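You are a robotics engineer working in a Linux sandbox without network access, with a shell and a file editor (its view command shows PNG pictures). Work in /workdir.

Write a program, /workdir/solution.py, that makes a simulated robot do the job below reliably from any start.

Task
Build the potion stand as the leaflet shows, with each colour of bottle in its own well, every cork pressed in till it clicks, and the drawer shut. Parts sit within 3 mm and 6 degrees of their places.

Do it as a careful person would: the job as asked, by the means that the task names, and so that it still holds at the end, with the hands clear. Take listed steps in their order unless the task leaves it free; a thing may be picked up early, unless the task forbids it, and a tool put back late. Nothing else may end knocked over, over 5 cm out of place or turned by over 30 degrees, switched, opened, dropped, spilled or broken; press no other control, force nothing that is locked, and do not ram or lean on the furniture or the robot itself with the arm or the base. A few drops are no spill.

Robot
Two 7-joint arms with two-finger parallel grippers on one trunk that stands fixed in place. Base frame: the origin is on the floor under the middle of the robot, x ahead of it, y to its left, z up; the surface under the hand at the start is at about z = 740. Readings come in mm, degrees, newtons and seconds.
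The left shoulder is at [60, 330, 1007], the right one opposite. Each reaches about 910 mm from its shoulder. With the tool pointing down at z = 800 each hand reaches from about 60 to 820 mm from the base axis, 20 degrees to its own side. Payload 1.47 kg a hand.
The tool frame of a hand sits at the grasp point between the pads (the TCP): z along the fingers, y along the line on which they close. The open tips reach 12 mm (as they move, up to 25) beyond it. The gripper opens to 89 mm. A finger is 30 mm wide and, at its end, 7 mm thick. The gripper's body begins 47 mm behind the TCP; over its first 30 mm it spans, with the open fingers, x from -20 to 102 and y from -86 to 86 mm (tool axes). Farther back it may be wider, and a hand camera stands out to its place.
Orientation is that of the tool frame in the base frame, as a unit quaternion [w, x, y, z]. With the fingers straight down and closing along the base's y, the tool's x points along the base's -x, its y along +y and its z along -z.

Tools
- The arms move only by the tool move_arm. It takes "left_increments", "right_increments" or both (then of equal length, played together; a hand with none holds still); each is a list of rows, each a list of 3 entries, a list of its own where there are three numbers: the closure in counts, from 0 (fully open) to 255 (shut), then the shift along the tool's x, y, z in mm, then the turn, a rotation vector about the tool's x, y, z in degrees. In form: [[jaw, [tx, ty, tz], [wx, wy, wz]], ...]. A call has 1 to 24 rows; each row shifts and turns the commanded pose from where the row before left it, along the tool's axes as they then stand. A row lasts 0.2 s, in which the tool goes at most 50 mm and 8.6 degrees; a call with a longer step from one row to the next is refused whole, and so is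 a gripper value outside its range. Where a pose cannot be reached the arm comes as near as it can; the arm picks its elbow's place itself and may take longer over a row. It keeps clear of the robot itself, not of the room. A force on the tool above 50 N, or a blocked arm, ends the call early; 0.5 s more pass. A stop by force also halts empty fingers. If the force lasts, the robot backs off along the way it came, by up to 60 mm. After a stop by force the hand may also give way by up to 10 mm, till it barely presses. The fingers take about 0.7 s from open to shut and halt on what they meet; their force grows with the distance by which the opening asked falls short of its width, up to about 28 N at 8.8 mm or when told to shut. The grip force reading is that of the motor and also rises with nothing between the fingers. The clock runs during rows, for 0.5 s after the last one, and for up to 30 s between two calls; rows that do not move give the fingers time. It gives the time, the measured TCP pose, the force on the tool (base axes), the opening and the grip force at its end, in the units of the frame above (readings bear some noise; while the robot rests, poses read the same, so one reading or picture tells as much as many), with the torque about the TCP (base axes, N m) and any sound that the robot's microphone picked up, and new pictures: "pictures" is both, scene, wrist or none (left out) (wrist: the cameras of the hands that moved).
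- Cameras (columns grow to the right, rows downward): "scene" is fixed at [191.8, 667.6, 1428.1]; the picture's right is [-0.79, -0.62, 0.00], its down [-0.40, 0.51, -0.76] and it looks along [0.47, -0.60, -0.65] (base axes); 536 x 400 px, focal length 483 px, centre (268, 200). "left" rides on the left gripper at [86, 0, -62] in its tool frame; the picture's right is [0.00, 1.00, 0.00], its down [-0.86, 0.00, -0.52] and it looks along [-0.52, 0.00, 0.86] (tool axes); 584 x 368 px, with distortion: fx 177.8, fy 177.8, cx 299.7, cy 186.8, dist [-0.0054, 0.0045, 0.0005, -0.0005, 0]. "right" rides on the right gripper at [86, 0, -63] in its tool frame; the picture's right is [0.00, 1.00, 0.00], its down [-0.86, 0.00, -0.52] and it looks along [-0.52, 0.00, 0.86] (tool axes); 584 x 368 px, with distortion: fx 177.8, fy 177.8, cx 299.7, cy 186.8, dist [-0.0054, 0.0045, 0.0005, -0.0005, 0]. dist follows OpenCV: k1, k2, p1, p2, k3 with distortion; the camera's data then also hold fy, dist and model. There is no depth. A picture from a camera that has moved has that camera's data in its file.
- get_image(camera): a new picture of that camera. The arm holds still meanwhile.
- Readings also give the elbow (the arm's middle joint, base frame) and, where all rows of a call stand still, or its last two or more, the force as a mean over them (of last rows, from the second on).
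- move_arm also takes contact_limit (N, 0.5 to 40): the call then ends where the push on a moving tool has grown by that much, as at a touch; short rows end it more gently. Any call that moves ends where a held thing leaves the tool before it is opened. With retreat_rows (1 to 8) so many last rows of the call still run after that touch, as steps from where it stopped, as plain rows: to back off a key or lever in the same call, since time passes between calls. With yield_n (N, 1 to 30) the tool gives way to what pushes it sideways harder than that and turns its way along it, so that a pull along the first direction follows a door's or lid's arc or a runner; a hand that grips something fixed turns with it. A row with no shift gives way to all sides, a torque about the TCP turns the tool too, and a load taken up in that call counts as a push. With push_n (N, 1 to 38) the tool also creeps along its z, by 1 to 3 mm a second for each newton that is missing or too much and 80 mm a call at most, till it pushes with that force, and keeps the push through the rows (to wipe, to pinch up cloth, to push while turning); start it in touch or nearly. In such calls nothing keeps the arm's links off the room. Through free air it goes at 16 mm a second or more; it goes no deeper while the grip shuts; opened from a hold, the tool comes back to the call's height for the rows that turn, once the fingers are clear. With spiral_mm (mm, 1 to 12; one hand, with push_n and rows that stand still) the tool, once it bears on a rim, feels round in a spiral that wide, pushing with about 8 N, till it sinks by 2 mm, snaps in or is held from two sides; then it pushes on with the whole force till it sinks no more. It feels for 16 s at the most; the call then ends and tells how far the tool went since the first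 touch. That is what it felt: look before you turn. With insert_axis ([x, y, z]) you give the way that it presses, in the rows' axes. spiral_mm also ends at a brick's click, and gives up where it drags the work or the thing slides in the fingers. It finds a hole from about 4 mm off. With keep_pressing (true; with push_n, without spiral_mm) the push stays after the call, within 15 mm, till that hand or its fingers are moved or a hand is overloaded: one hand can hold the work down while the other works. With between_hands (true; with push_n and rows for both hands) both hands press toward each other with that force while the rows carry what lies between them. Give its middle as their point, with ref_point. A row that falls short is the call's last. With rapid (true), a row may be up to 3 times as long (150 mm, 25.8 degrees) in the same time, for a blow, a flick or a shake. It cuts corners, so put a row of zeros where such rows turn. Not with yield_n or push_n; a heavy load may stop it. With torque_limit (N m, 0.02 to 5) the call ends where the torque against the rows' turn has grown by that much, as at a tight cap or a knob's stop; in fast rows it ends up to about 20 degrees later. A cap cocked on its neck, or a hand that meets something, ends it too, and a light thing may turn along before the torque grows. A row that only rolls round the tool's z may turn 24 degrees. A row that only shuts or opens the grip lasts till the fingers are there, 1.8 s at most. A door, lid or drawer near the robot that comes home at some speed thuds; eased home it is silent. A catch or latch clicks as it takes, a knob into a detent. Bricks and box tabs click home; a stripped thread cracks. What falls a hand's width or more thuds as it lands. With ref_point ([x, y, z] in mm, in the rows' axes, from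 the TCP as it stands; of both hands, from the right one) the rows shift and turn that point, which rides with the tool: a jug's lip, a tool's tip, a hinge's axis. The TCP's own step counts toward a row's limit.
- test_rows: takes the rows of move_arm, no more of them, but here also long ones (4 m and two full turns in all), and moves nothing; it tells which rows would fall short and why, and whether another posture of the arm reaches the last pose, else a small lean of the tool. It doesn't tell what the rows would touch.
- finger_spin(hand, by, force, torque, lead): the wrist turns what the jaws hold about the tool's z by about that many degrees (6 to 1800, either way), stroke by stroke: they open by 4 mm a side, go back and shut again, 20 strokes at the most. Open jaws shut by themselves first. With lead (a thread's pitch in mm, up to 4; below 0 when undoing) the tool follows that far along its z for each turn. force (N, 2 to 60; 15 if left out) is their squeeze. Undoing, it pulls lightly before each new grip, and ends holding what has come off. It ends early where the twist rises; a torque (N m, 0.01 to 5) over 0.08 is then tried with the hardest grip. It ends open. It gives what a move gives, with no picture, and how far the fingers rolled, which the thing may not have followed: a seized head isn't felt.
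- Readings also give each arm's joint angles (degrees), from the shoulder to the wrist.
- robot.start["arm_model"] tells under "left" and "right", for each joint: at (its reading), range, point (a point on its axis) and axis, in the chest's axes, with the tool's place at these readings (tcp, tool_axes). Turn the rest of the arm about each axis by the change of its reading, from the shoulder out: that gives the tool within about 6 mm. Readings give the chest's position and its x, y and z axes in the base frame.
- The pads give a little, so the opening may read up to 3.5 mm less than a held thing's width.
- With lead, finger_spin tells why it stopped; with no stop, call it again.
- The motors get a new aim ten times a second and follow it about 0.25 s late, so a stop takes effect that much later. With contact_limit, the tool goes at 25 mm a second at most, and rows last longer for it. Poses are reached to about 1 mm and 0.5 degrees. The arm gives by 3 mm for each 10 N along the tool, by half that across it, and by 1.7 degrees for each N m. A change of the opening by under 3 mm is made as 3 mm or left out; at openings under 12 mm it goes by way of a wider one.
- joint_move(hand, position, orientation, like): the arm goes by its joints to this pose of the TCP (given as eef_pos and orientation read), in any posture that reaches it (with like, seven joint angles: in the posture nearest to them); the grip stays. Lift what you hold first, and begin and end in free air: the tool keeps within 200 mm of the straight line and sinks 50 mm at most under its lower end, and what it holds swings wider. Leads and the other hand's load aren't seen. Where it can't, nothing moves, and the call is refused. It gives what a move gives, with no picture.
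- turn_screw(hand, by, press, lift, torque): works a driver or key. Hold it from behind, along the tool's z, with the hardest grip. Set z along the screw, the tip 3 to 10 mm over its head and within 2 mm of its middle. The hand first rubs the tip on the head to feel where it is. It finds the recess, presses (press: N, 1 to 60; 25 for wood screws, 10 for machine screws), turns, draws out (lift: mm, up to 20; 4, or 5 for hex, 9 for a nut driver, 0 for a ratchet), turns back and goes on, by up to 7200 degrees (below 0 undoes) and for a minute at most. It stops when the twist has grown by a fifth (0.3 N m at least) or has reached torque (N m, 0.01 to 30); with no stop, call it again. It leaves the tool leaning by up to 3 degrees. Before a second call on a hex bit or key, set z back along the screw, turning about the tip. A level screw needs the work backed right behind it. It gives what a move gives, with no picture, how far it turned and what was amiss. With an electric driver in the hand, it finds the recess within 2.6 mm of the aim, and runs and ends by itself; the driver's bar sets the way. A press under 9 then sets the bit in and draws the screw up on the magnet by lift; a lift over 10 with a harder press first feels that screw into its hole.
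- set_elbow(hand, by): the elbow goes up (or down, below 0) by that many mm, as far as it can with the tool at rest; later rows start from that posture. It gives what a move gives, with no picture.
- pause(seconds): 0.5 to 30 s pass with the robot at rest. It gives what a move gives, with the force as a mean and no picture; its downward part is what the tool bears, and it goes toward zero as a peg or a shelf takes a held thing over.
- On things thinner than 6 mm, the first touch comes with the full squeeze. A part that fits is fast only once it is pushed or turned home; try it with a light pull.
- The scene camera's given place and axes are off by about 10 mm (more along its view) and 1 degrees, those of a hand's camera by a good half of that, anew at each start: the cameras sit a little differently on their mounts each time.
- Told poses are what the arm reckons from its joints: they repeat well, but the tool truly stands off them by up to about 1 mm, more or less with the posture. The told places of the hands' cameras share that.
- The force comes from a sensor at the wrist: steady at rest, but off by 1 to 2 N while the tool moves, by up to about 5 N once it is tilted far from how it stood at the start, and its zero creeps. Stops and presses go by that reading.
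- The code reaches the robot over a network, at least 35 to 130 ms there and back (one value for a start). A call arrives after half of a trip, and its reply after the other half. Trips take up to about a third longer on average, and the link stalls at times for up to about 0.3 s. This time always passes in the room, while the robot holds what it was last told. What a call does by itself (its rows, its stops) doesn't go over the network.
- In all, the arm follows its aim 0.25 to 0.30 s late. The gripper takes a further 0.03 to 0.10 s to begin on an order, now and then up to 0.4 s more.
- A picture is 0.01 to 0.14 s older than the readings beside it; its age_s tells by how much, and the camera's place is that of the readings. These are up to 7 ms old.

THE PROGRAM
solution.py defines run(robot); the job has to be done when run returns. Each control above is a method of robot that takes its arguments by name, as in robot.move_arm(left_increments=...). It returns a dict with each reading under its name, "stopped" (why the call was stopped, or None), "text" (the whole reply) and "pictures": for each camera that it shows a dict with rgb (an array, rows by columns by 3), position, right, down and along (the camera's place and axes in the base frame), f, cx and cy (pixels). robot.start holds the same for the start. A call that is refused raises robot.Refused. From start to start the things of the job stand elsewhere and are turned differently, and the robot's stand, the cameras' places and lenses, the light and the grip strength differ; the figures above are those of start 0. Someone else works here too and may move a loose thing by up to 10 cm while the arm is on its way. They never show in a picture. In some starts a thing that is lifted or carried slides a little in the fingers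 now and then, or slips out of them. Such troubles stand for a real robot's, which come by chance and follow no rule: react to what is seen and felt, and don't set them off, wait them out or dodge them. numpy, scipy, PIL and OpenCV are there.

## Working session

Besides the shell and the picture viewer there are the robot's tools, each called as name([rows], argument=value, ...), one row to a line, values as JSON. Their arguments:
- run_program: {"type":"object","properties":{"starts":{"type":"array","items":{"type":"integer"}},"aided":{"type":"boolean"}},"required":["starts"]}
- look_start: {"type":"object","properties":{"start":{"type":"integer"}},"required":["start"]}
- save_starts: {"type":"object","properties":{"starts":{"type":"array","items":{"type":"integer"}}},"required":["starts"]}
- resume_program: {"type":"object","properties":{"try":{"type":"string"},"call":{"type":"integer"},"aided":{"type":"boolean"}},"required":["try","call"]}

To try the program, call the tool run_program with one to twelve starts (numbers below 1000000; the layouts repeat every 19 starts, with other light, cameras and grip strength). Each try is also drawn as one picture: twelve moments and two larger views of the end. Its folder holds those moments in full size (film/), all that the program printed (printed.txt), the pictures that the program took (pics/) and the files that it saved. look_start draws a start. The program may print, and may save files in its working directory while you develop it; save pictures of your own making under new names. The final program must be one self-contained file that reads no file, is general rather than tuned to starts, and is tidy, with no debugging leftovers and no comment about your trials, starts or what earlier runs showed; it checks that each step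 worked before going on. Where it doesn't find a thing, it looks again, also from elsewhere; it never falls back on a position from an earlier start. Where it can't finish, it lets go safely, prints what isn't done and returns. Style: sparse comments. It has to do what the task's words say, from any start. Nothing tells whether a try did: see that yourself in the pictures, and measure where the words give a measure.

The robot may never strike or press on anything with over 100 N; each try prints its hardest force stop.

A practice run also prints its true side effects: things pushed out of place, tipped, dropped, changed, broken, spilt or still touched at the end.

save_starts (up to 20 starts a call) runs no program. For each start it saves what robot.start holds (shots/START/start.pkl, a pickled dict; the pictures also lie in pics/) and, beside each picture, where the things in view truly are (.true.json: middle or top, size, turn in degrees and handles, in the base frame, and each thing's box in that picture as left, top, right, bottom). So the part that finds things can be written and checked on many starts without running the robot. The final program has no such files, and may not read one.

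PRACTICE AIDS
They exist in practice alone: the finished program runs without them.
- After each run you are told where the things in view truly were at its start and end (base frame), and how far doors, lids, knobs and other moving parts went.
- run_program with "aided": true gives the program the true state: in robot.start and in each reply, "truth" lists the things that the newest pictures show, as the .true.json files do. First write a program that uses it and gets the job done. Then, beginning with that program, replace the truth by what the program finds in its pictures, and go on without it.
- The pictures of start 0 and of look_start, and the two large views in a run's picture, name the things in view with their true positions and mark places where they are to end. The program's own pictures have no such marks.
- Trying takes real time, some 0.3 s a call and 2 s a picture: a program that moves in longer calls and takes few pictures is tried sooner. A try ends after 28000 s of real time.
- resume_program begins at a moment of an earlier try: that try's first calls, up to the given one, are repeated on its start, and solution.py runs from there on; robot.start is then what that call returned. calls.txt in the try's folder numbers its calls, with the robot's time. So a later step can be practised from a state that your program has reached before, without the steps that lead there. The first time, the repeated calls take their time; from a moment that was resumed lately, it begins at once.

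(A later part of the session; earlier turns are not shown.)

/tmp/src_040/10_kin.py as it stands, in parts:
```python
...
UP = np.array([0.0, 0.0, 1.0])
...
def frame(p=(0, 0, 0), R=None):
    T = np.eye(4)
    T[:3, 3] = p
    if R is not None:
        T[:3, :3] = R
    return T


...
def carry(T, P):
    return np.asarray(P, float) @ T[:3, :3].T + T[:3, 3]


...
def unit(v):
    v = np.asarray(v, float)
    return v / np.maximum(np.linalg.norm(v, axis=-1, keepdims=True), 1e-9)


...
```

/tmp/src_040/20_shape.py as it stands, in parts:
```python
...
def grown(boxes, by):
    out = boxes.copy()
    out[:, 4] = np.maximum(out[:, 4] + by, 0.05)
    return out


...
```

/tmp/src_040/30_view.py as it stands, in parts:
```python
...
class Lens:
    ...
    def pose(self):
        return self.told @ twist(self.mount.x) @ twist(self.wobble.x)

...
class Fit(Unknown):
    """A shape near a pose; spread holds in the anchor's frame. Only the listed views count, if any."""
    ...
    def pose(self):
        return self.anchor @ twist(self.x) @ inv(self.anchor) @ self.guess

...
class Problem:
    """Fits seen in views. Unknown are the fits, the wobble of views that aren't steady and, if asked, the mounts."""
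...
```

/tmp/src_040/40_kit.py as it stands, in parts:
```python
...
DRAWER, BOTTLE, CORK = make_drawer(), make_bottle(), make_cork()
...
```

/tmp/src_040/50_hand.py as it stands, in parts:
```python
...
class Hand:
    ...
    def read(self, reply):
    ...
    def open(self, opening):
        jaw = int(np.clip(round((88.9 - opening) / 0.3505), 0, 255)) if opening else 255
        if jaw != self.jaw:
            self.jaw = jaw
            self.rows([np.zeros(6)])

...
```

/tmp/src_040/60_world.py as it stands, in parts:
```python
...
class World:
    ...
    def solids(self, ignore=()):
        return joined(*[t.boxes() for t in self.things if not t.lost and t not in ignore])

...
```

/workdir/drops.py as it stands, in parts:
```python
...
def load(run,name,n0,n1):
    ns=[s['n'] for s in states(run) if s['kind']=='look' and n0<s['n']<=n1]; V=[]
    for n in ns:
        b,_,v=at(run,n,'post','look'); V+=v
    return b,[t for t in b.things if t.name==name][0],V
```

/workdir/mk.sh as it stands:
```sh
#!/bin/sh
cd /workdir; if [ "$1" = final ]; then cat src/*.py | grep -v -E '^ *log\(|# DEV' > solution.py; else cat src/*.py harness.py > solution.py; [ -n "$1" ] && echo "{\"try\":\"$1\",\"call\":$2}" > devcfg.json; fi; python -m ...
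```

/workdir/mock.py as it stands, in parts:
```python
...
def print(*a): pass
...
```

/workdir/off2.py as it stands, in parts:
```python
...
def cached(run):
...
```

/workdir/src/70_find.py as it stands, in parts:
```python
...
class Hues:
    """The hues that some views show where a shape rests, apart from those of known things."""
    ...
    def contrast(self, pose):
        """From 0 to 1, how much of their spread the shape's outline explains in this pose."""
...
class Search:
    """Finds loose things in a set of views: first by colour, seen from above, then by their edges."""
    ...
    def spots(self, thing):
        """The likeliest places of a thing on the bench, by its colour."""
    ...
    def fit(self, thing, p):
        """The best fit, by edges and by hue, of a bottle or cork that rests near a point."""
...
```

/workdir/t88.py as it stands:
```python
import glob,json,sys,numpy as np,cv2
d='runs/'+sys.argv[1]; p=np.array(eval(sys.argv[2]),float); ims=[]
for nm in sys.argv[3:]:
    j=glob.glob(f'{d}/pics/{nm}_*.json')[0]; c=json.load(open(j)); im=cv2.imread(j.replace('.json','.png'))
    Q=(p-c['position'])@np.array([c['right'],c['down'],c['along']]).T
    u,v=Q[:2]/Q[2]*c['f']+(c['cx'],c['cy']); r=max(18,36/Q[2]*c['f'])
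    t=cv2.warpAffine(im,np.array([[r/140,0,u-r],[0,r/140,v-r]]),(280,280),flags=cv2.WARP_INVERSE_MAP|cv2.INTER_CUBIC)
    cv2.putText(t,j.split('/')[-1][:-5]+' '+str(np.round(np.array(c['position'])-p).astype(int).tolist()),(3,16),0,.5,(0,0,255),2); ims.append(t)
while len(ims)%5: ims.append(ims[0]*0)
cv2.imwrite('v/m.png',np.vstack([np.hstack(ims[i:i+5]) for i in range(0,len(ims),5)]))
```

```bash
cd /workdir && tail -n +11 /tmp/bash_jobs.1000/daff41a5fe86/stdout; cat > t103.py <<'EOF'
exec(open('d.py').read()); exec(open('off2.py').read())
for run in '029_start45','032_start64','034_start83','040_start102':
    b,V=cached(run); c=min(b.corks,key=lambda c:12 if c.lost else np.linalg.norm(c.pose[:3,3]-(461,-32,750))); print(run,c.lost,c.pose is not None and c.pose[:3,3]); c.lost=True
    S=Search(b,V,carry(b.board.pose,(-30,20,0)),430)
    for h,p in S.spots(c):
        if np.linalg.norm(p[:2]-(461,-32))<25:
            keep=[]; o=Problem.solve
            def solve(s,*a): o(s,*a); keep.append(s.fits[0])
            Problem.solve=solve; f=S.fit(c,p); Problem.solve=o
            H=Hues(f.views,CORK,p,grown(b.solids([c]),1)); print(' spot',p)
            ax=unit(np.array([-.86,.51,0])); T=frame((461,-33.5,747.3),np.c_[UP,np.cross(ax,UP),ax])
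            g=Fit(CORK,T,[3,3,2,4,4,10],views=f.views); Problem(f.views,[g],grown(b.solids([c]),1),steady=True).solve()
            for k in keep+[g]: print('   ',k.pose[:3,3],k.pose[:3,2],round(k.support,2),round(H.contrast(k.pose),2),'<' if k is f else 'true seed' if k is g else '')
EOF
python t103.py
```

```text
 031_start58 only new cork [353.78 260.01 746.2 ] [-0.32  0.95 -0.01] to truth 2 5 5
 031_start58 only old cork [355.92 260.07 748.38] [-0.4   0.92 -0.02] to truth 2 5 5
 032_start64 only new cork [755.62  46.69 753.44] [-0.56 -0.83  0.05] to truth 2 5 5
 032_start64 only old cork [756.57  48.78 753.96] [-0.95 -0.32  0.05] to truth 5 5 5
 034_start83 only new cork [754.84  40.47 753.22] [-0.06  1.    0.03] to truth 2 4 4
 034_start83 only old cork [757.93  48.34 753.56] [-0.95 -0.32  0.02] to truth 5 4 4
 040_start102 only new cork [431.28 231.95 746.86] [ 0.88 -0.47 -0.08] to truth 0 4 4
 040_start102 only old cork [461.08 -33.69 748.38] [-0.85  0.52 -0.02] to truth 184 4 4
 041_start116 only new cork [501.08 169.83 753.28] [-0.47 -0.88 -0.  ] to truth 1 5 5
 041_start116 only old cork [497.48 165.96 747.14] [0.01 0.03 1.  ] to truth 6 5 5
 029_start45 False [462.2  -32.4  749.15]
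  spot [461.96 -30.98 740.21]
     [462.12 -32.41 749.11] [-0.94  0.31 -0.16] 0.61 0.21 <
     [455.79 -29.42 752.55] [-0.06  0.06 -1.  ] 0.4 0.18 
     [461.88 -32.71 748.94] [-0.91  0.42 -0.06] 0.57 0.21 
     [460.66 -32.24 751.29] [-0.97  0.26  0.01] 0.51 0.22 
     [453.49 -35.62 745.47] [0.31 0.95 0.02] 0.44 0.19 
     [456.11 -31.79 748.23] [ 0.93 -0.37 -0.05] 0.38 0.17 
     [462.09 -32.41 749.46] [-0.91  0.4  -0.08] 0.58 0.21 true seed
 032_start64 False [461.64 -31.5  748.24]
  spot [463.91 -33.47 740.46]
     [454.97 -29.41 751.7 ] [-0.07 -0.04 -1.  ] 0.44 0.21 
     [460.44 -33.61 748.34] [-0.88  0.47 -0.04] 0.53 0.23 <
     [461.67 -31.09 747.64] [-0.9   0.42 -0.1 ] 0.52 0.21 
     [453.46 -36.19 746.87] [ 0.17  0.99 -0.03] 0.45 0.23 
     [455.24 -23.26 746.06] [-0.13 -0.99 -0.07] 0.45 0.21 
     [453.31 -23.37 746.19] [ 0.05 -1.   -0.07] 0.42 0.21 
     [461.6  -31.94 748.38] [-0.93  0.36 -0.01] 0.54 0.22 true seed
 034_start83 True False
  spot [464.14 -33.46 746.61]
     [455.3  -29.56 752.67] [-0.09 -0.03 -1.  ] 0.43 0.22 
     [455.96 -23.16 746.26] [-0.25 -0.97 -0.04] 0.47 0.21 <
     [452.57 -35.32 745.86] [0.29 0.96 0.03] 0.44 0.21 
     [459.08 -35.63 746.61] [-0.84  0.54 -0.05] 0.38 0.2 
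     [455.04 -34.78 745.11] [ 0.93 -0.36  0.06] 0.37 0.15 
     [459.54 -36.43 747.81] [-0.93  0.36  0.01] 0.4 0.19 
     [461.31 -31.85 746.99] [-0.86  0.51 -0.02] 0.41 0.22 true seed
 040_start102 False [461.08 -33.69 748.38]
  spot [464.39 -31.91 739.84]
     [455.36 -29.68 751.51] [-0.05 -0.03 -1.  ] 0.38 0.19 
     [461.09 -33.28 748.62] [-0.88  0.48 -0.01] 0.47 0.23 
     [460.97 -33.84 748.17] [-0.85  0.52 -0.02] 0.48 0.23 <
     [460.57 -33.19 751.06] [-0.96  0.26  0.05] 0.4 0.23 
     [454.77 -36.51 746.01] [0.26 0.96 0.07] 0.43 0.21 
     [461.91 -33.69 748.65] [-0.99  0.14  0.01] 0.39 0.2 
     [461.38 -33.26 748.92] [-0.87  0.49 -0.03] 0.47 0.23 true seed
```

```bash
cd /workdir && diff -r /tmp/src_040 src; grep -n "confirm" mock.py | head; export OMP_NUM_THREADS=1 OPENBLAS_NUM_THREADS=1; (timeout 500 python mock.py 0 2 0 > /tmp/mk0.txt 2>&1 & timeout 500 python mock.py 2 4 0 > /tmp/mk1.txt 2>&1; wait); tail -n 4 /tmp/mk0.txt /tmp/mk1.txt | cut -c1-220; ./mk.sh final && awk 'length>120' solution.py; python unused.py; grep -n -E "open\(['\"]|log\(\"|# DEV|pickle" solution.py; cp solution.py /tmp/final_042.py; rm -rf /tmp/src_042; cp -r src /tmp/src_042
```

```text
diff -r /tmp/src_040/70_find.py src/70_find.py
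81a82,106
> class Hues:
>     """The hues that some views show where a shape rests, apart from those of known things."""
> 
>     DISC = np.array([c for c in product(np.linspace(-1, 1, 35), repeat=2) if np.hypot(*c) <= 1])
> 
>     def __init__(self, views, shape, p, others):
>         self.shape, self.samples, size = shape, [], np.ptp(corners(shape.boxes), axis=0).max()
>         for view in views:
>             eye = view.pose[:3, 3]
>             P = p + 0.3 * size * UP + (6 + size) * self.DISC @ np.linalg.svd([p - eye])[2][1:]
>             P = P[view.shows(P) & (first_hit(eye, P - eye, others) > 2)]
>             if len(P) > 60:
>                 rgb = cv2.remap(view.image, np.float32([view.project(P)]), None, cv2.INTER_LINEAR)[0]
>                 hue = np.log((rgb[:, ::2] + 6) / (rgb[:, 1:2] + 6))
>                 self.samples.append((eye, P - eye, (hue - hue.mean(0)) / np.sqrt(hue.var(0).sum() + 1e-5)))
> 
>     def contrast(self, pose):
>         """From 0 to 1, how much of their spread the shape's outline explains in this pose."""
>         total = 0.0
>         for eye, rays, hue in self.samples:
>             inside = first_hit(eye, rays, placed(self.shape.boxes, pose)) < 2
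>             total += ((inside @ hue / len(hue)) ** 2).sum() / (inside.var() + 1e-3)
>         return total / max(len(self.samples), 1)
> 
> 
133c158
<         """The best fit of a bottle or cork that rests near a point."""
---
>         """The best fit, by edges and by hue, of a bottle or cork that rests near a point."""
136c161,162
<         seeds = [frame(p) @ spin("z", a) @ rest for rest in resting(thing)
---
>         levels = {self.world.height(p + turn("z", a) @ (10, 0, 0)) for a in range(0, 360, 90)}
>         seeds = [shift(*p[:2], z) @ spin("z", a) @ rest for z, rest in product(levels, resting(thing))
138,139c164,172
<         fits = [Fit(thing.shape, seed, [3, 3, 2, 4, 4, 10], views=views)
<                 for _, seed in sweep(views, thing.shape, seeds, 2 + size / 3, 1.5 + size / 80, others)[:5]]
---
>         hues = Hues(views, thing.shape, p, others)
> 
>         def merit(edges, pose):
>             P = corners(placed(thing.shape.boxes, pose))
>             return edges + hues.contrast(pose) - 0.004 * (P[:, 2].min() - self.world.height(P.mean(0))) ** 2
> 
>         seeds = sweep(views, thing.shape, seeds, 11 + size / 7, 1.5 + size / 80, others)
>         fits = [Fit(thing.shape, seed, [3, 3, 0.5 * len(views), 4, 4, 10], views=views)
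>                 for _, seed in sorted(seeds, key=lambda s: -merit(3 * s[0], s[1]))[:6]]
142c175,186
<         return max(fits, key=lambda f: f.support, default=None)
---
>         return max(fits, key=lambda f: merit(f.support, f.pose), default=None)
> 
>     def rival(self, thing, fit):
>         """A fit of a bottle or cork on the bench that is turned otherwise than this one and clearly better; or None."""
>         P, others = corners(fit.boxes()), grown(self.world.solids([thing]), 1)
>         p = np.r_[P.mean(0)[:2], self.world.height(P.mean(0))]
>         new = self.fit(thing, p) if P[:, 2].min() < p[2] + 3 else None
>         if new and new.pose[:3, 2] @ fit.pose[:3, 2] < 0.9 and box_gap(new.boxes(), others) > -4:
>             hues = Hues(self.views, thing.shape, p, others)
>             if new.support + hues.contrast(new.pose) > fit.support + hues.contrast(fit.pose) + 0.1:
>                 return new
>         return None
diff -r /tmp/src_040/80_build.py src/80_build.py
153c153,156
<                 thing.pose = fit.pose
---
>                 rival = thing.shape in ROUND and Search(self, [view], fit.pose[:3, 3], 10).rival(thing, fit)
>                 thing.pose = (rival or fit).pose
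>                 if rival:
>                     raise Trouble(f"the {thing.name} is turned otherwise than was thought")
52:    def confirm(s,t,view):
==> /tmp/mk0.txt <==
0 L0 26s calls 390 short 0 ev 0 {} ok  
1 L1 35s calls 389 short 0 ev 0 {} ok  

==> /tmp/mk1.txt <==
2 L2 49s calls 420 short 0 ev 0 {'set down': 1} ok  
3 L3 33s calls 419 short 0 ev 0 {'set down': 1} ok  
undefined set()
```

run_program(starts=[116,118,119,120,121,122,123,124])

```text
start 116: the program ran to its end; ended at 1337 s after 909 calls; force stops 0; side effects: none; picture: runs/047_start116/film.png
truly, at the start (base frame, mm): potion stand base middle [480.0, -121.0, 757.0], turned -89.0 degrees; stepped side middle [506.0, 15.0, 830.0], turned 1.0 degrees; stepped side middle [513.0, -255.0, 830.0], turned 1.0 degrees; three-well shelf middle [341.0, -384.0, 760.0], turned -89.0 degrees; two-well shelf middle [416.0, -382.0, 760.0], turned -89.0 degrees; potions sign middle [566.0, -374.0, 766.0], turned -89.0 degrees; herb drawer middle [491.0, -375.0, 762.0], turned -89.0 degrees; potion bottle middle [397.0, 12.0, 769.0], turned 151.0 degrees; potion bottle middle [283.0, 161.0, 769.0], turned -64.0 degrees; potion bottle middle [247.0, 22.0, 751.0], turned -91.0 degrees; potion bottle middle [312.0, 267.0, 763.0], turned 169.0 degrees; potion bottle middle [284.0, 220.0, 769.0], turned -146.0 degrees; cork middle [413.0, 223.0, 753.0], turned -11.0 degrees; cork middle [501.0, 169.0, 753.0], turned 61.0 degrees; cork middle [366.0, 117.0, 753.0], turned -151.0 degrees; cork middle [589.0, 141.0, 753.0], turned 46.0 degrees
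truly, at the end (base frame, mm): potion stand base middle [482.0, -120.0, 757.0], turned -89.0 degrees; stepped side middle [480.0, -58.0, 836.0], turned 1.0 degrees; stepped side middle [483.0, -182.0, 836.0], turned 1.0 degrees; three-well shelf middle [454.0, -120.0, 799.0], turned -89.0 degrees; two-well shelf middle [496.0, -120.0, 839.0], turned -89.0 degrees; potions sign middle [525.0, -119.0, 917.0], turned -89.0 degrees; herb drawer middle [448.0, -120.0, 776.0], turned -89.0 degrees; potion bottle middle [454.0, -84.0, 821.0], turned 150.0 degrees; potion bottle middle [455.0, -120.0, 821.0], turned -102.0 degrees; potion bottle middle [456.0, -156.0, 821.0], turned 123.0 degrees; potion bottle middle [496.0, -99.0, 861.0], turned 75.0 degrees; potion bottle middle [497.0, -139.0, 861.0], turned 135.0 degrees; cork middle [456.0, -156.0, 847.0], turned 147.0 degrees; cork middle [496.0, -99.0, 887.0], turned 170.0 degrees; cork middle [497.0, -139.0, 887.0], turned 172.0 degrees; cork middle [455.0, -120.0, 847.0], turned 171.0 degrees
The potion stand is built.

start 118: the program ran to its end; ended at 1353 s after 912 calls; force stops 0; side effects: none; picture: runs/047_start118/film.png
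truly, at the start (base frame, mm): potion stand base middle [632.0, 23.0, 757.0], turned -90.0 degrees; stepped side middle [662.0, 158.0, 830.0], turned 0.0 degrees; stepped side middle [663.0, -112.0, 830.0], turned 0.0 degrees; three-well shelf middle [488.0, -237.0, 760.0], turned -90.0 degrees; two-well shelf middle [563.0, -237.0, 760.0], turned -90.0 degrees; potions sign middle [713.0, -232.0, 766.0], turned -90.0 degrees; herb drawer middle [638.0, -232.0, 762.0], turned -90.0 degrees; potion bottle middle [438.0, 344.0, 769.0], turned -179.0 degrees; potion bottle middle [720.0, 216.0, 769.0], turned -12.0 degrees; potion bottle middle [570.0, 416.0, 751.0], turned 176.0 degrees; potion bottle middle [449.0, 186.0, 769.0], turned -175.0 degrees; potion bottle middle [557.0, 145.0, 769.0], turned 36.0 degrees; cork middle [505.0, 357.0, 753.0], turned -61.0 degrees; cork middle [438.0, 147.0, 753.0], turned -66.0 degrees; cork middle [700.0, 404.0, 747.0], turned 59.0 degrees; cork middle [492.0, 237.0, 753.0], turned -17.0 degrees
truly, at the end (base frame, mm): potion stand base middle [636.0, 22.0, 757.0], turned -90.0 degrees; stepped side middle [636.0, 84.0, 836.0], turned 0.0 degrees; stepped side middle [636.0, -40.0, 836.0], turned 0.0 degrees; three-well shelf middle [609.0, 22.0, 799.0], turned -90.0 degrees; two-well shelf middle [651.0, 22.0, 839.0], turned -90.0 degrees; potions sign middle [678.0, 22.0, 917.0], turned -90.0 degrees; herb drawer middle [602.0, 22.0, 776.0], turned -90.0 degrees; potion bottle middle [609.0, 57.0, 821.0], turned 36.0 degrees; potion bottle middle [609.0, 21.0, 821.0], turned 33.0 degrees; potion bottle middle [609.0, -14.0, 821.0], turned 107.0 degrees; potion bottle middle [651.0, 42.0, 861.0], turned -34.0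 degrees; potion bottle middle [651.0, 2.0, 861.0], turned 41.0 degrees; cork middle [651.0, 2.0, 887.0], turned -174.0 degrees; cork middle [609.0, 21.0, 847.0], turned 165.0 degrees; cork middle [609.0, -14.0, 847.0], turned 103.0 degrees; cork middle [651.0, 42.0, 887.0], turned 163.0 degrees
the cork of the green bottle isn't where it was
The potion stand is built.

start 119: the program ran to its end; ended at 1645 s after 1159 calls; force stops 0; side effects: none; picture: runs/047_start119/film.png
truly, at the start (base frame, mm): potion stand base middle [529.0, 72.0, 757.0], turned -91.0 degrees; stepped side middle [561.0, 207.0, 830.0], turned -1.0 degrees; stepped side middle [556.0, -63.0, 830.0], turned -1.0 degrees; three-well shelf middle [378.0, -185.0, 760.0], turned -91.0 degrees; two-well shelf middle [453.0, -186.0, 760.0], turned -91.0 degrees; potions sign middle [603.0, -184.0, 766.0], turned -91.0 degrees; herb drawer middle [520.0, -143.0, 762.0], turned -95.0 degrees; potion bottle middle [453.0, 195.0, 769.0], turned -25.0 degrees; potion bottle middle [414.0, 283.0, 769.0], turned -132.0 degrees; potion bottle middle [542.0, 335.0, 769.0], turned 174.0 degrees; potion bottle middle [567.0, 390.0, 769.0], turned -99.0 degrees; potion bottle middle [376.0, 428.0, 769.0], turned -162.0 degrees; cork middle [338.0, 257.0, 753.0], turned 35.0 degrees; cork middle [497.0, 249.0, 753.0], turned -14.0 degrees; cork middle [638.0, 391.0, 754.0], turned -85.0 degrees; cork middle [578.0, 442.0, 750.0], turned 69.0 degrees
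truly, at the end (base frame, mm): potion stand base middle [530.0, 72.0, 757.0], turned -91.0 degrees; stepped side middle [531.0, 134.0, 836.0], turned -1.0 degrees; stepped side middle [529.0, 10.0, 836.0], turned -1.0 degrees; three-well shelf middle [502.0, 72.0, 799.0], turned -91.0 degrees; two-well shelf middle [544.0, 72.0, 839.0], turned -91.0 degrees; potions sign middle [572.0, 71.0, 917.0], turned -91.0 degrees; herb drawer middle [496.0, 72.0, 776.0], turned -91.0 degrees; potion bottle middle [503.0, 108.0, 821.0], turned -108.0 degrees; potion bottle middle [503.0, 72.0, 821.0], turned 82.0 degrees; potion bottle middle [502.0, 35.0, 821.0], turned -69.0 degrees; potion bottle middle [545.0, 91.0, 861.0], turned -41.0 degrees; potion bottle middle [544.0, 52.0, 861.0], turned -5.0 degrees; cork middle [643.0, 69.0, 754.0], turned 179.0 degrees; cork middle [544.0, 52.0, 887.0], turned -146.0 degrees; cork middle [503.0, 72.0, 847.0], turned -124.0 degrees; cork middle [578.0, 442.0, 750.0], turned 69.0 degrees
the cork of the red bottle doesn't sit right
the cork of the red bottle isn't where it was
the cork of the red bottle is turned otherwise than was thought
the cork of the red bottle isn't where it was
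no grip for the cork of the red bottle
the cork of the red bottle isn't where it was
no grip for the cork of the red bottle
no grip for the cork of the blue bottle
no grip for the cork of the blue bottle
no grip for the cork of the blue bottle
no grip for the cork of the blue bottle
Not in place: cork of the red bottle, cork of the blue bottle

start 120: the program ran to its end; ended at 1231 s after 880 calls; force stops 0; side effects: none; picture: runs/047_start120/film.png
truly, at the start (base frame, mm): potion stand base middle [611.0, -65.0, 757.0], turned -91.0 degrees; stepped side middle [643.0, 70.0, 830.0], turned -1.0 degrees; stepped side middle [639.0, -200.0, 830.0], turned -1.0 degrees; three-well shelf middle [462.0, -323.0, 760.0], turned -91.0 degrees; two-well shelf middle [537.0, -324.0, 760.0], turned -91.0 degrees; potions sign middle [687.0, -321.0, 766.0], turned -91.0 degrees; herb drawer middle [433.0, -61.0, 762.0], turned 127.0 degrees; potion bottle middle [563.0, 325.0, 752.0], turned 1.0 degrees; potion bottle middle [691.0, 108.0, 769.0], turned 143.0 degrees; potion bottle middle [745.0, 179.0, 769.0], turned 17.0 degrees; potion bottle middle [546.0, 186.0, 769.0], turned 16.0 degrees; potion bottle middle [675.0, 284.0, 769.0], turned 76.0 degrees; cork middle [541.0, 58.0, 753.0], turned -156.0 degrees; cork middle [432.0, 50.0, 753.0], turned 15.0 degrees; cork middle [398.0, 295.0, 747.0], turned -160.0 degrees; cork middle [608.0, 274.0, 753.0], turned -37.0 degrees
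truly, at the end (base frame, mm): potion stand base middle [613.0, -64.0, 757.0], turned -91.0 degrees; stepped side middle [615.0, -2.0, 836.0], turned -1.0 degrees; stepped side middle [613.0, -126.0, 836.0], turned -1.0 degrees; three-well shelf middle [586.0, -63.0, 799.0], turned -91.0 degrees; two-well shelf middle [628.0, -64.0, 839.0], turned -91.0 degrees; potions sign middle [656.0, -65.0, 917.0], turned -91.0 degrees; herb drawer middle [579.0, -64.0, 776.0], turned -91.0 degrees; potion bottle middle [587.0, -27.0, 821.0], turned -53.0 degrees; potion bottle middle [587.0, -63.0, 821.0], turned 179.0 degrees; potion bottle middle [586.0, -99.0, 821.0], turned 78.0 degrees; potion bottle middle [628.0, -44.0, 861.0], turned -27.0 degrees; potion bottle middle [628.0, -84.0, 861.0], turned 49.0 degrees; cork middle [587.0, -27.0, 847.0], turned 165.0 degrees; cork middle [628.0, -44.0, 887.0], turned -170.0 degrees; cork middle [586.0, -99.0, 847.0], turned 44.0 degrees; cork middle [628.0, -84.0, 887.0], turned 172.0 degrees
The potion stand is built.

start 121: the program ran to its end; ended at 1234 s after 884 calls; force stops 0; side effects: none; picture: runs/047_start121/film.png
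truly, at the start (base frame, mm): potion stand base middle [664.0, -57.0, 757.0], turned -91.0 degrees; stepped side middle [697.0, 77.0, 830.0], turned -1.0 degrees; stepped side middle [690.0, -193.0, 830.0], turned -1.0 degrees; three-well shelf middle [512.0, -313.0, 760.0], turned -91.0 degrees; two-well shelf middle [587.0, -315.0, 760.0], turned -91.0 degrees; potions sign middle [737.0, -314.0, 766.0], turned -91.0 degrees; herb drawer middle [662.0, -312.0, 762.0], turned -91.0 degrees; potion bottle middle [622.0, 156.0, 769.0], turned 142.0 degrees; potion bottle middle [793.0, 270.0, 769.0], turned -11.0 degrees; potion bottle middle [526.0, 128.0, 769.0], turned -114.0 degrees; potion bottle middle [519.0, 332.0, 751.0], turned -4.0 degrees; potion bottle middle [734.0, 278.0, 769.0], turned -57.0 degrees; cork middle [433.0, 231.0, 747.0], turned 154.0 degrees; cork middle [753.0, 43.0, 753.0], turned -28.0 degrees; cork middle [606.0, 79.0, 753.0], turned -146.0 degrees; cork middle [742.0, 141.0, 753.0], turned -2.0 degrees
truly, at the end (base frame, mm): potion stand base middle [666.0, -56.0, 757.0], turned -92.0 degrees; stepped side middle [668.0, 6.0, 836.0], turned -2.0 degrees; stepped side middle [664.0, -118.0, 836.0], turned -2.0 degrees; three-well shelf middle [638.0, -55.0, 799.0], turned -92.0 degrees; two-well shelf middle [680.0, -56.0, 839.0], turned -92.0 degrees; potions sign middle [708.0, -57.0, 917.0], turned -92.0 degrees; herb drawer middle [632.0, -54.0, 776.0], turned -92.0 degrees; potion bottle middle [640.0, -18.0, 821.0], turned 171.0 degrees; potion bottle middle [639.0, -55.0, 821.0], turned -34.0 degrees; potion bottle middle [638.0, -90.0, 821.0], turned -129.0 degrees; potion bottle middle [681.0, -35.0, 861.0],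 turned -109.0 degrees; potion bottle middle [679.0, -76.0, 861.0], turned -52.0 degrees; cork middle [681.0, -35.0, 887.0], turned 164.0 degrees; cork middle [638.0, -90.0, 847.0], turned -162.0 degrees; cork middle [640.0, -18.0, 847.0], turned 132.0 degrees; cork middle [639.0, -55.0, 847.0], turned 165.0 degrees
the cork of the green bottle lies otherwise than was thought
The potion stand is built.

start 122: the program ran to its end; ended at 1353 s after 931 calls; force stops 0; side effects: none; picture: runs/047_start122/film.png
truly, at the start (base frame, mm): potion stand base middle [440.0, -63.0, 757.0], turned -89.0 degrees; stepped side middle [468.0, 72.0, 830.0], turned 1.0 degrees; stepped side middle [472.0, -198.0, 830.0], turned 1.0 degrees; three-well shelf middle [299.0, -325.0, 760.0], turned -89.0 degrees; two-well shelf middle [374.0, -324.0, 760.0], turned -89.0 degrees; potions sign middle [524.0, -317.0, 766.0], turned -89.0 degrees; herb drawer middle [308.0, -152.0, 762.0], turned 84.0 degrees; potion bottle middle [291.0, 129.0, 769.0], turned 177.0 degrees; potion bottle middle [477.0, 198.0, 769.0], turned 114.0 degrees; potion bottle middle [254.0, 324.0, 751.0], turned -180.0 degrees; potion bottle middle [242.0, 137.0, 769.0], turned 68.0 degrees; potion bottle middle [354.0, 312.0, 763.0], turned 180.0 degrees; cork middle [372.0, 48.0, 753.0], turned -95.0 degrees; cork middle [406.0, 226.0, 753.0], turned 163.0 degrees; cork middle [528.0, 260.0, 753.0], turned -41.0 degrees; cork middle [485.0, 275.0, 753.0], turned -89.0 degrees
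truly, at the end (base frame, mm): potion stand base middle [441.0, -63.0, 757.0], turned -89.0 degrees; stepped side middle [441.0, 0.0, 836.0], turned 1.0 degrees; stepped side middle [442.0, -124.0, 836.0], turned 1.0 degrees; three-well shelf middle [414.0, -62.0, 799.0], turned -89.0 degrees; two-well shelf middle [456.0, -62.0, 839.0], turned -89.0 degrees; potions sign middle [484.0, -62.0, 917.0], turned -89.0 degrees; herb drawer middle [407.0, -63.0, 776.0], turned -89.0 degrees; potion bottle middle [414.0, -26.0, 821.0], turned 14.0 degrees; potion bottle middle [414.0, -62.0, 821.0], turned -124.0 degrees; potion bottle middle [415.0, -98.0, 821.0], turned 65.0 degrees; potion bottle middle [456.0, -41.0, 861.0], turned -84.0 degrees; potion bottle middle [456.0, -82.0, 861.0], turned 2.0 degrees; cork middle [456.0, -82.0, 887.0], turned -164.0 degrees; cork middle [414.0, -26.0, 847.0], turned 170.0 degrees; cork middle [414.0, -62.0, 847.0], turned -165.0 degrees; cork middle [456.0, -41.0, 887.0], turned -146.0 degrees
the cork of the yellow bottle isn't where it was
the cork of the green bottle isn't where it was
The potion stand is built.

start 123: the program ran to its end; ended at 1500 s after 1045 calls; force stops 0; side effects: none; picture: runs/047_start123/film.png
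truly, at the start (base frame, mm): potion stand base middle [495.0, -17.0, 757.0], turned -90.0 degrees; stepped side middle [524.0, 118.0, 830.0], turned 0.0 degrees; stepped side middle [525.0, -152.0, 830.0], turned 0.0 degrees; three-well shelf middle [351.0, -278.0, 760.0], turned -90.0 degrees; two-well shelf middle [426.0, -278.0, 760.0], turned -90.0 degrees; potions sign middle [576.0, -272.0, 766.0], turned -90.0 degrees; herb drawer middle [501.0, -272.0, 762.0], turned -90.0 degrees; potion bottle middle [648.0, 222.0, 769.0], turned 20.0 degrees; potion bottle middle [471.0, 309.0, 769.0], turned 60.0 degrees; potion bottle middle [567.0, 294.0, 769.0], turned -143.0 degrees; potion bottle middle [486.0, 224.0, 769.0], turned 166.0 degrees; potion bottle middle [305.0, 315.0, 769.0], turned -166.0 degrees; cork middle [540.0, 364.0, 747.0], turned 60.0 degrees; cork middle [448.0, 131.0, 753.0], turned 14.0 degrees; cork middle [563.0, 147.0, 753.0], turned -158.0 degrees; cork middle [336.0, 186.0, 753.0], turned 159.0 degrees
truly, at the end (base frame, mm): potion stand base middle [497.0, -17.0, 757.0], turned -90.0 degrees; stepped side middle [498.0, 45.0, 836.0], turned 0.0 degrees; stepped side middle [498.0, -79.0, 836.0], turned 0.0 degrees; three-well shelf middle [470.0, -17.0, 799.0], turned -90.0 degrees; two-well shelf middle [512.0, -17.0, 839.0], turned -90.0 degrees; potions sign middle [540.0, -17.0, 917.0], turned -90.0 degrees; herb drawer middle [463.0, -17.0, 776.0], turned -90.0 degrees; potion bottle middle [470.0, 18.0, 821.0], turned 78.0 degrees; potion bottle middle [471.0, -17.0, 821.0], turned -56.0 degrees; potion bottle middle [471.0, -53.0, 821.0], turned 176.0 degrees; potion bottle middle [512.0, 3.0, 861.0], turned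 -78.0 degrees; potion bottle middle [512.0, -37.0, 861.0], turned 98.0 degrees; cork middle [470.0, 18.0, 847.0], turned 176.0 degrees; cork middle [512.0, 3.0, 887.0], turned 173.0 degrees; cork middle [471.0, -53.0, 847.0], turned -166.0 degrees; cork middle [512.0, -37.0, 887.0], turned -172.0 degrees
the cork of the pink bottle isn't where it was
the blue bottle isn't where it was
the cork of the red bottle isn't where it was
The potion stand is built.

start 124: the program ran to its end; ended at 1229 s after 910 calls; force stops 0; side effects: none; picture: runs/047_start124/film.png
truly, at the start (base frame, mm): potion stand base middle [556.0, 30.0, 757.0], turned -89.0 degrees; stepped side middle [583.0, 165.0, 830.0], turned 1.0 degrees; stepped side middle [588.0, -105.0, 830.0], turned 1.0 degrees; three-well shelf middle [416.0, -233.0, 760.0], turned -89.0 degrees; two-well shelf middle [491.0, -232.0, 760.0], turned -89.0 degrees; potions sign middle [641.0, -224.0, 766.0], turned -89.0 degrees; herb drawer middle [566.0, -225.0, 762.0], turned -89.0 degrees; potion bottle middle [587.0, 372.0, 769.0], turned -11.0 degrees; potion bottle middle [645.0, 271.0, 769.0], turned 101.0 degrees; potion bottle middle [317.0, 255.0, 751.0], turned 92.0 degrees; potion bottle middle [573.0, 206.0, 769.0], turned -154.0 degrees; potion bottle middle [677.0, 312.0, 769.0], turned 167.0 degrees; cork middle [351.0, 295.0, 753.0], turned -83.0 degrees; cork middle [444.0, 176.0, 753.0], turned 26.0 degrees; cork middle [539.0, 373.0, 753.0], turned -73.0 degrees; cork middle [608.0, 314.0, 753.0], turned -48.0 degrees
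truly, at the end (base frame, mm): potion stand base middle [558.0, 30.0, 757.0], turned -89.0 degrees; stepped side middle [558.0, 92.0, 836.0], turned 1.0 degrees; stepped side middle [560.0, -32.0, 836.0], turned 1.0 degrees; three-well shelf middle [531.0, 29.0, 799.0], turned -89.0 degrees; two-well shelf middle [573.0, 30.0, 839.0], turned -89.0 degrees; potions sign middle [601.0, 30.0, 917.0], turned -89.0 degrees; herb drawer middle [524.0, 29.0, 776.0], turned -89.0 degrees; potion bottle middle [531.0, 65.0, 821.0], turned -91.0 degrees; potion bottle middle [532.0, 29.0, 821.0], turned 116.0 degrees; potion bottle middle [532.0, -7.0, 821.0], turned -25.0 degrees; potion bottle middle [573.0, 50.0, 861.0], turned -71.0 degrees; potion bottle middle [574.0, 10.0, 861.0], turned 148.0 degrees; cork middle [574.0, 10.0, 887.0], turned -137.0 degrees; cork middle [573.0, 50.0, 887.0], turned 178.0 degrees; cork middle [532.0, 29.0, 847.0], turned -145.0 degrees; cork middle [531.0, 65.0, 847.0], turned -145.0 degrees
the cork of the blue bottle has shifted too far in the fingers
The potion stand is built.
```

View /workdir/runs/047_start119/film.png

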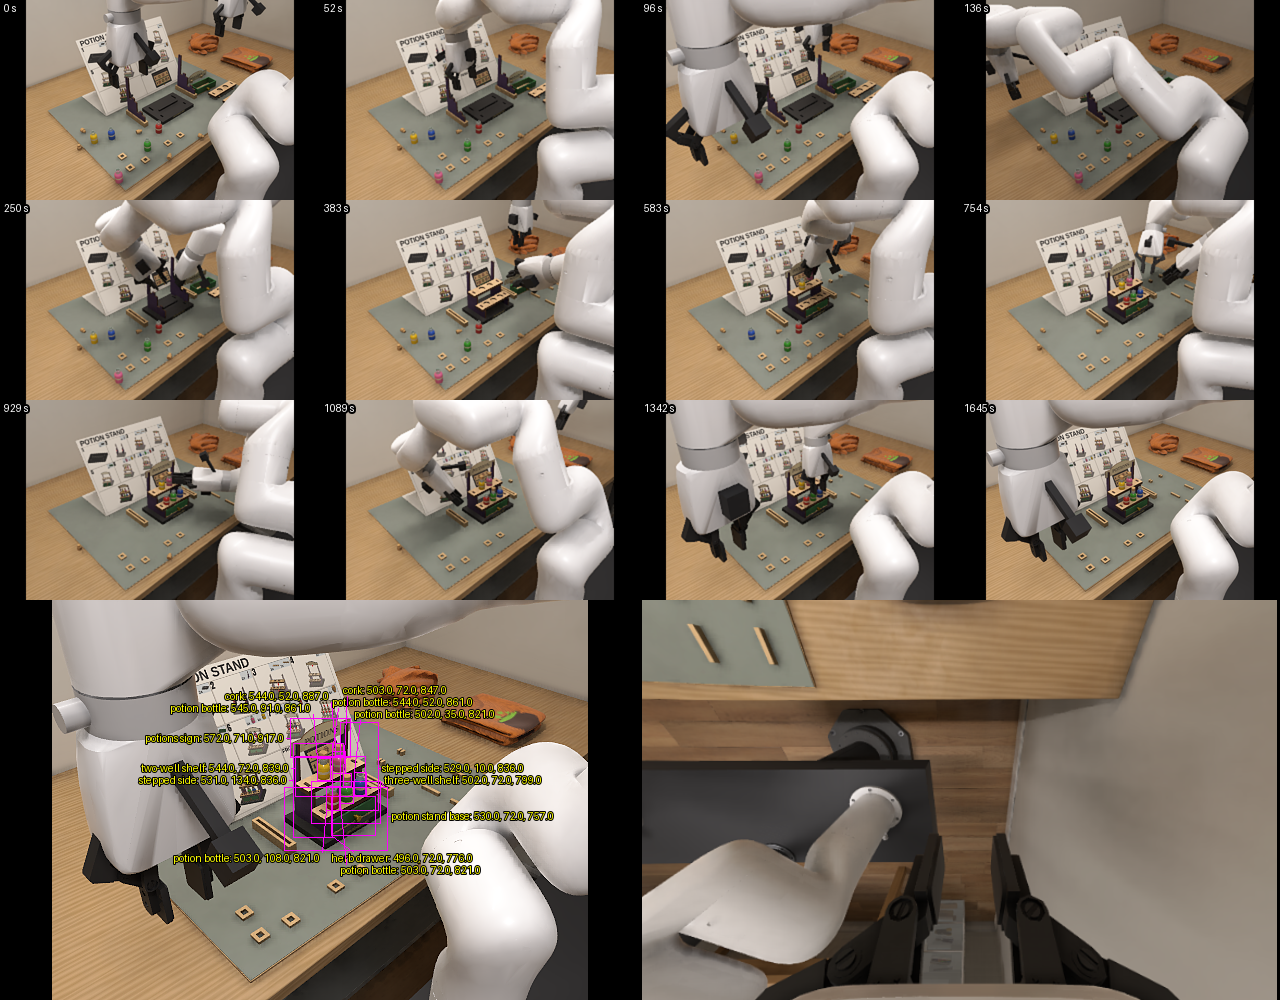

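save_starts(starts=[119])

```text
shots/119: start.pkl, pics/000_scene.true.json, pics/000_right.true.json, pics/000_left.true.json
```

```bash
cd /workdir && python - <<'EOF'
import glob,json,os,numpy as np
for j in sorted(glob.glob('runs/047_start119/pics/*.json'),key=lambda j:int(os.path.basename(j).split('_')[0])):
    n=int(os.path.basename(j).split('_')[0])
    if n>640:
        c=json.load(open(j)); p=np.array(c['position']); a=np.array(c['along']); d=np.array(c['down']); z=0.86*a-0.52*d; x=-0.52*a-0.86*d
        print(os.path.basename(j)[:-5],(p-86*x+62*z).round().astype(int).tolist(),'tilt',round(np.degrees(np.arccos(min(1,-z[2]/np.linalg.norm(z))))),end=' | ')
EOF
```

```text
656_left [507, 292, 809] tilt 45 | 675_left [521, 44, 937] tilt 45 | 676_right [601, -48, 900] tilt 35 | 679_left [520, 44, 911] tilt 47 | 680_right [601, -48, 900] tilt 35 | 682_left [521, 45, 910] tilt 48 | 683_right [601, -48, 900] tilt 35 | 687_left [520, 44, 899] tilt 49 | 688_right [601, -48, 900] tilt 35 | 719_left [652, 392, 819] tilt 0 | 736_left [486, 59, 899] tilt 90 | 737_right [546, -7, 967] tilt 72 | 740_left [487, 60, 871] tilt 89 | 741_right [546, -7, 967] tilt 72 | 745_left [487, 60, 861] tilt 88 | 746_right [546, -7, 967] tilt 72 | 785_right [329, 269, 818] tilt 0 | 802_left [501, 108, 996] tilt 35 | 803_right [483, 109, 898] tilt 90 | 806_left [501, 108, 996] tilt 35 | 807_right [483, 110, 872] tilt 92 | 810_left [501, 108, 996] tilt 35 | 811_right [477, 109, 875] tilt 96 | 815_left [501, 108, 996] tilt 35 | 816_right [478, 110, 867] tilt 96 | 829_left [501, 108, 929] tilt 0 | 830_right [432, 110, 862] tilt 96 | 834_left [559, 208, 853] tilt 35 | 835_right [432, 110, 862] tilt 96 | 844_left [558, 208, 853] tilt 35 | 845_right [419, 55, 903] tilt 35 | 858_left [501, 126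, 916] tilt 20 | 860_left [451, 106, 897] tilt 8 | 862_left [364, 106, 896] tilt 8 | 870_left [452, 107, 897] tilt 8 | 874_left [625, 217, 898] tilt 8 | 881_left [576, 447, 820] tilt 3 | 889_left [563, 472, 814] tilt 24 | 898_left [601, 445, 897] tilt 8 | 900_left [600, 335, 898] tilt 8 | 904_left [667, 71, 897] tilt 8 | 906_left [667, 182, 898] tilt 8 | 916_left [570, 436, 819] tilt 1 | 926_left [601, 442, 898] tilt 8 | 929_left [601, 331, 898] tilt 8 | 933_left [668, 70, 897] tilt 8 | 935_left [667, 180, 897] tilt 8 | 937_left [667, 71, 897] tilt 8 | 939_left [667, 181, 897] tilt 8 | 948_left [667, 71, 962] tilt 8 | 955_left [667, 71, 961] tilt 8 | 959_left [494, 70, 962] tilt 8 | 967_left [494, -39, 897] tilt 8 | 977_left [493, -40, 898] tilt 8 | 980_left [494, -40, 962] tilt 8 | 986_left [494, 180, 897] tilt 8 | 992_right [539, -218, 896] tilt 8 | 1004_right [458, -140, 896] tilt 8 | 1011_right [703, -218, 897] tilt 8 | 1019_right [376, 95, 896] tilt 8 | 1022_right [458, 95, 896] tilt 8 | 1031_left [540, 329, 897] tilt 8 | 1039_left [702, 408, 897] tilt 8 | 1041_left [621, 486, 897] tilt 8 | 1049_left [377, 408, 897] tilt 8 | 1057_left [703, 486, 897] tilt 8 | 1065_left [377, 486, 896] tilt 8 | 1074_left [376, -63, 896] tilt 8 | 1083_right [702, -296, 896] tilt 8 | 1086_right [621, -140, 896] tilt 8 | 1094_right [377, -296, 896] tilt 8 | 1102_right [377, -296, 897] tilt 8 | 1110_right [703, -218, 896] tilt 8 | 1117_left [704, 565, 897] tilt 8 | 1125_left [458, 173, 897] tilt 8 | 1134_left [621, 251, 897] tilt 8 | 1138_left [214, 565, 897] tilt 8 | 1146_left [702, 329, 962] tilt 8 | 1149_left [621, 94, 962] tilt 8 | 1152_left [621, 251, 897] tilt 8 | 1156_left [621, -62, 896] tilt 8 | 1160_left [667, 70, 897] tilt 8 | 1162_left [667, 180, 897] tilt 8 | 1171_left [667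, 70, 963] tilt 8 | 1179_left [667, 70, 962] tilt 8 | 1183_left [494, 70, 962] tilt 8 | 1191_left [494, -39, 897] tilt 8 | 1200_left [494, -40, 962] tilt 8 | 1203_left [494, -40, 897] tilt 8 | 1210_left [494, 181, 897] tilt 8 | 1219_left [668, 70, 898] tilt 8 | 1221_left [668, 180, 896] tilt 8 | 
```

```bash
cd /workdir && python t88.py 047_start119 "(502,108,852)" 802 803 806 807 810 811 815 816 829 830 834 835 844 845 858 860 862 870 948 986 && cp v/m.png v/m1.png && python t88.py 047_start119 "(578,442,750)" 874 881 889 898 916 926 1041 1039 1031 1057 && cp v/m.png v/m2.png;  python t88.py 047_start119 "(338,257,753)" 785; python -c "
import cv2,numpy as np
cv2.imwrite('v/m.png',np.vstack([cv2.imread('v/m1.png'),cv2.imread('v/m2.png'),cv2.imread('v/m.png')]))"
```

```text
(no output)
```

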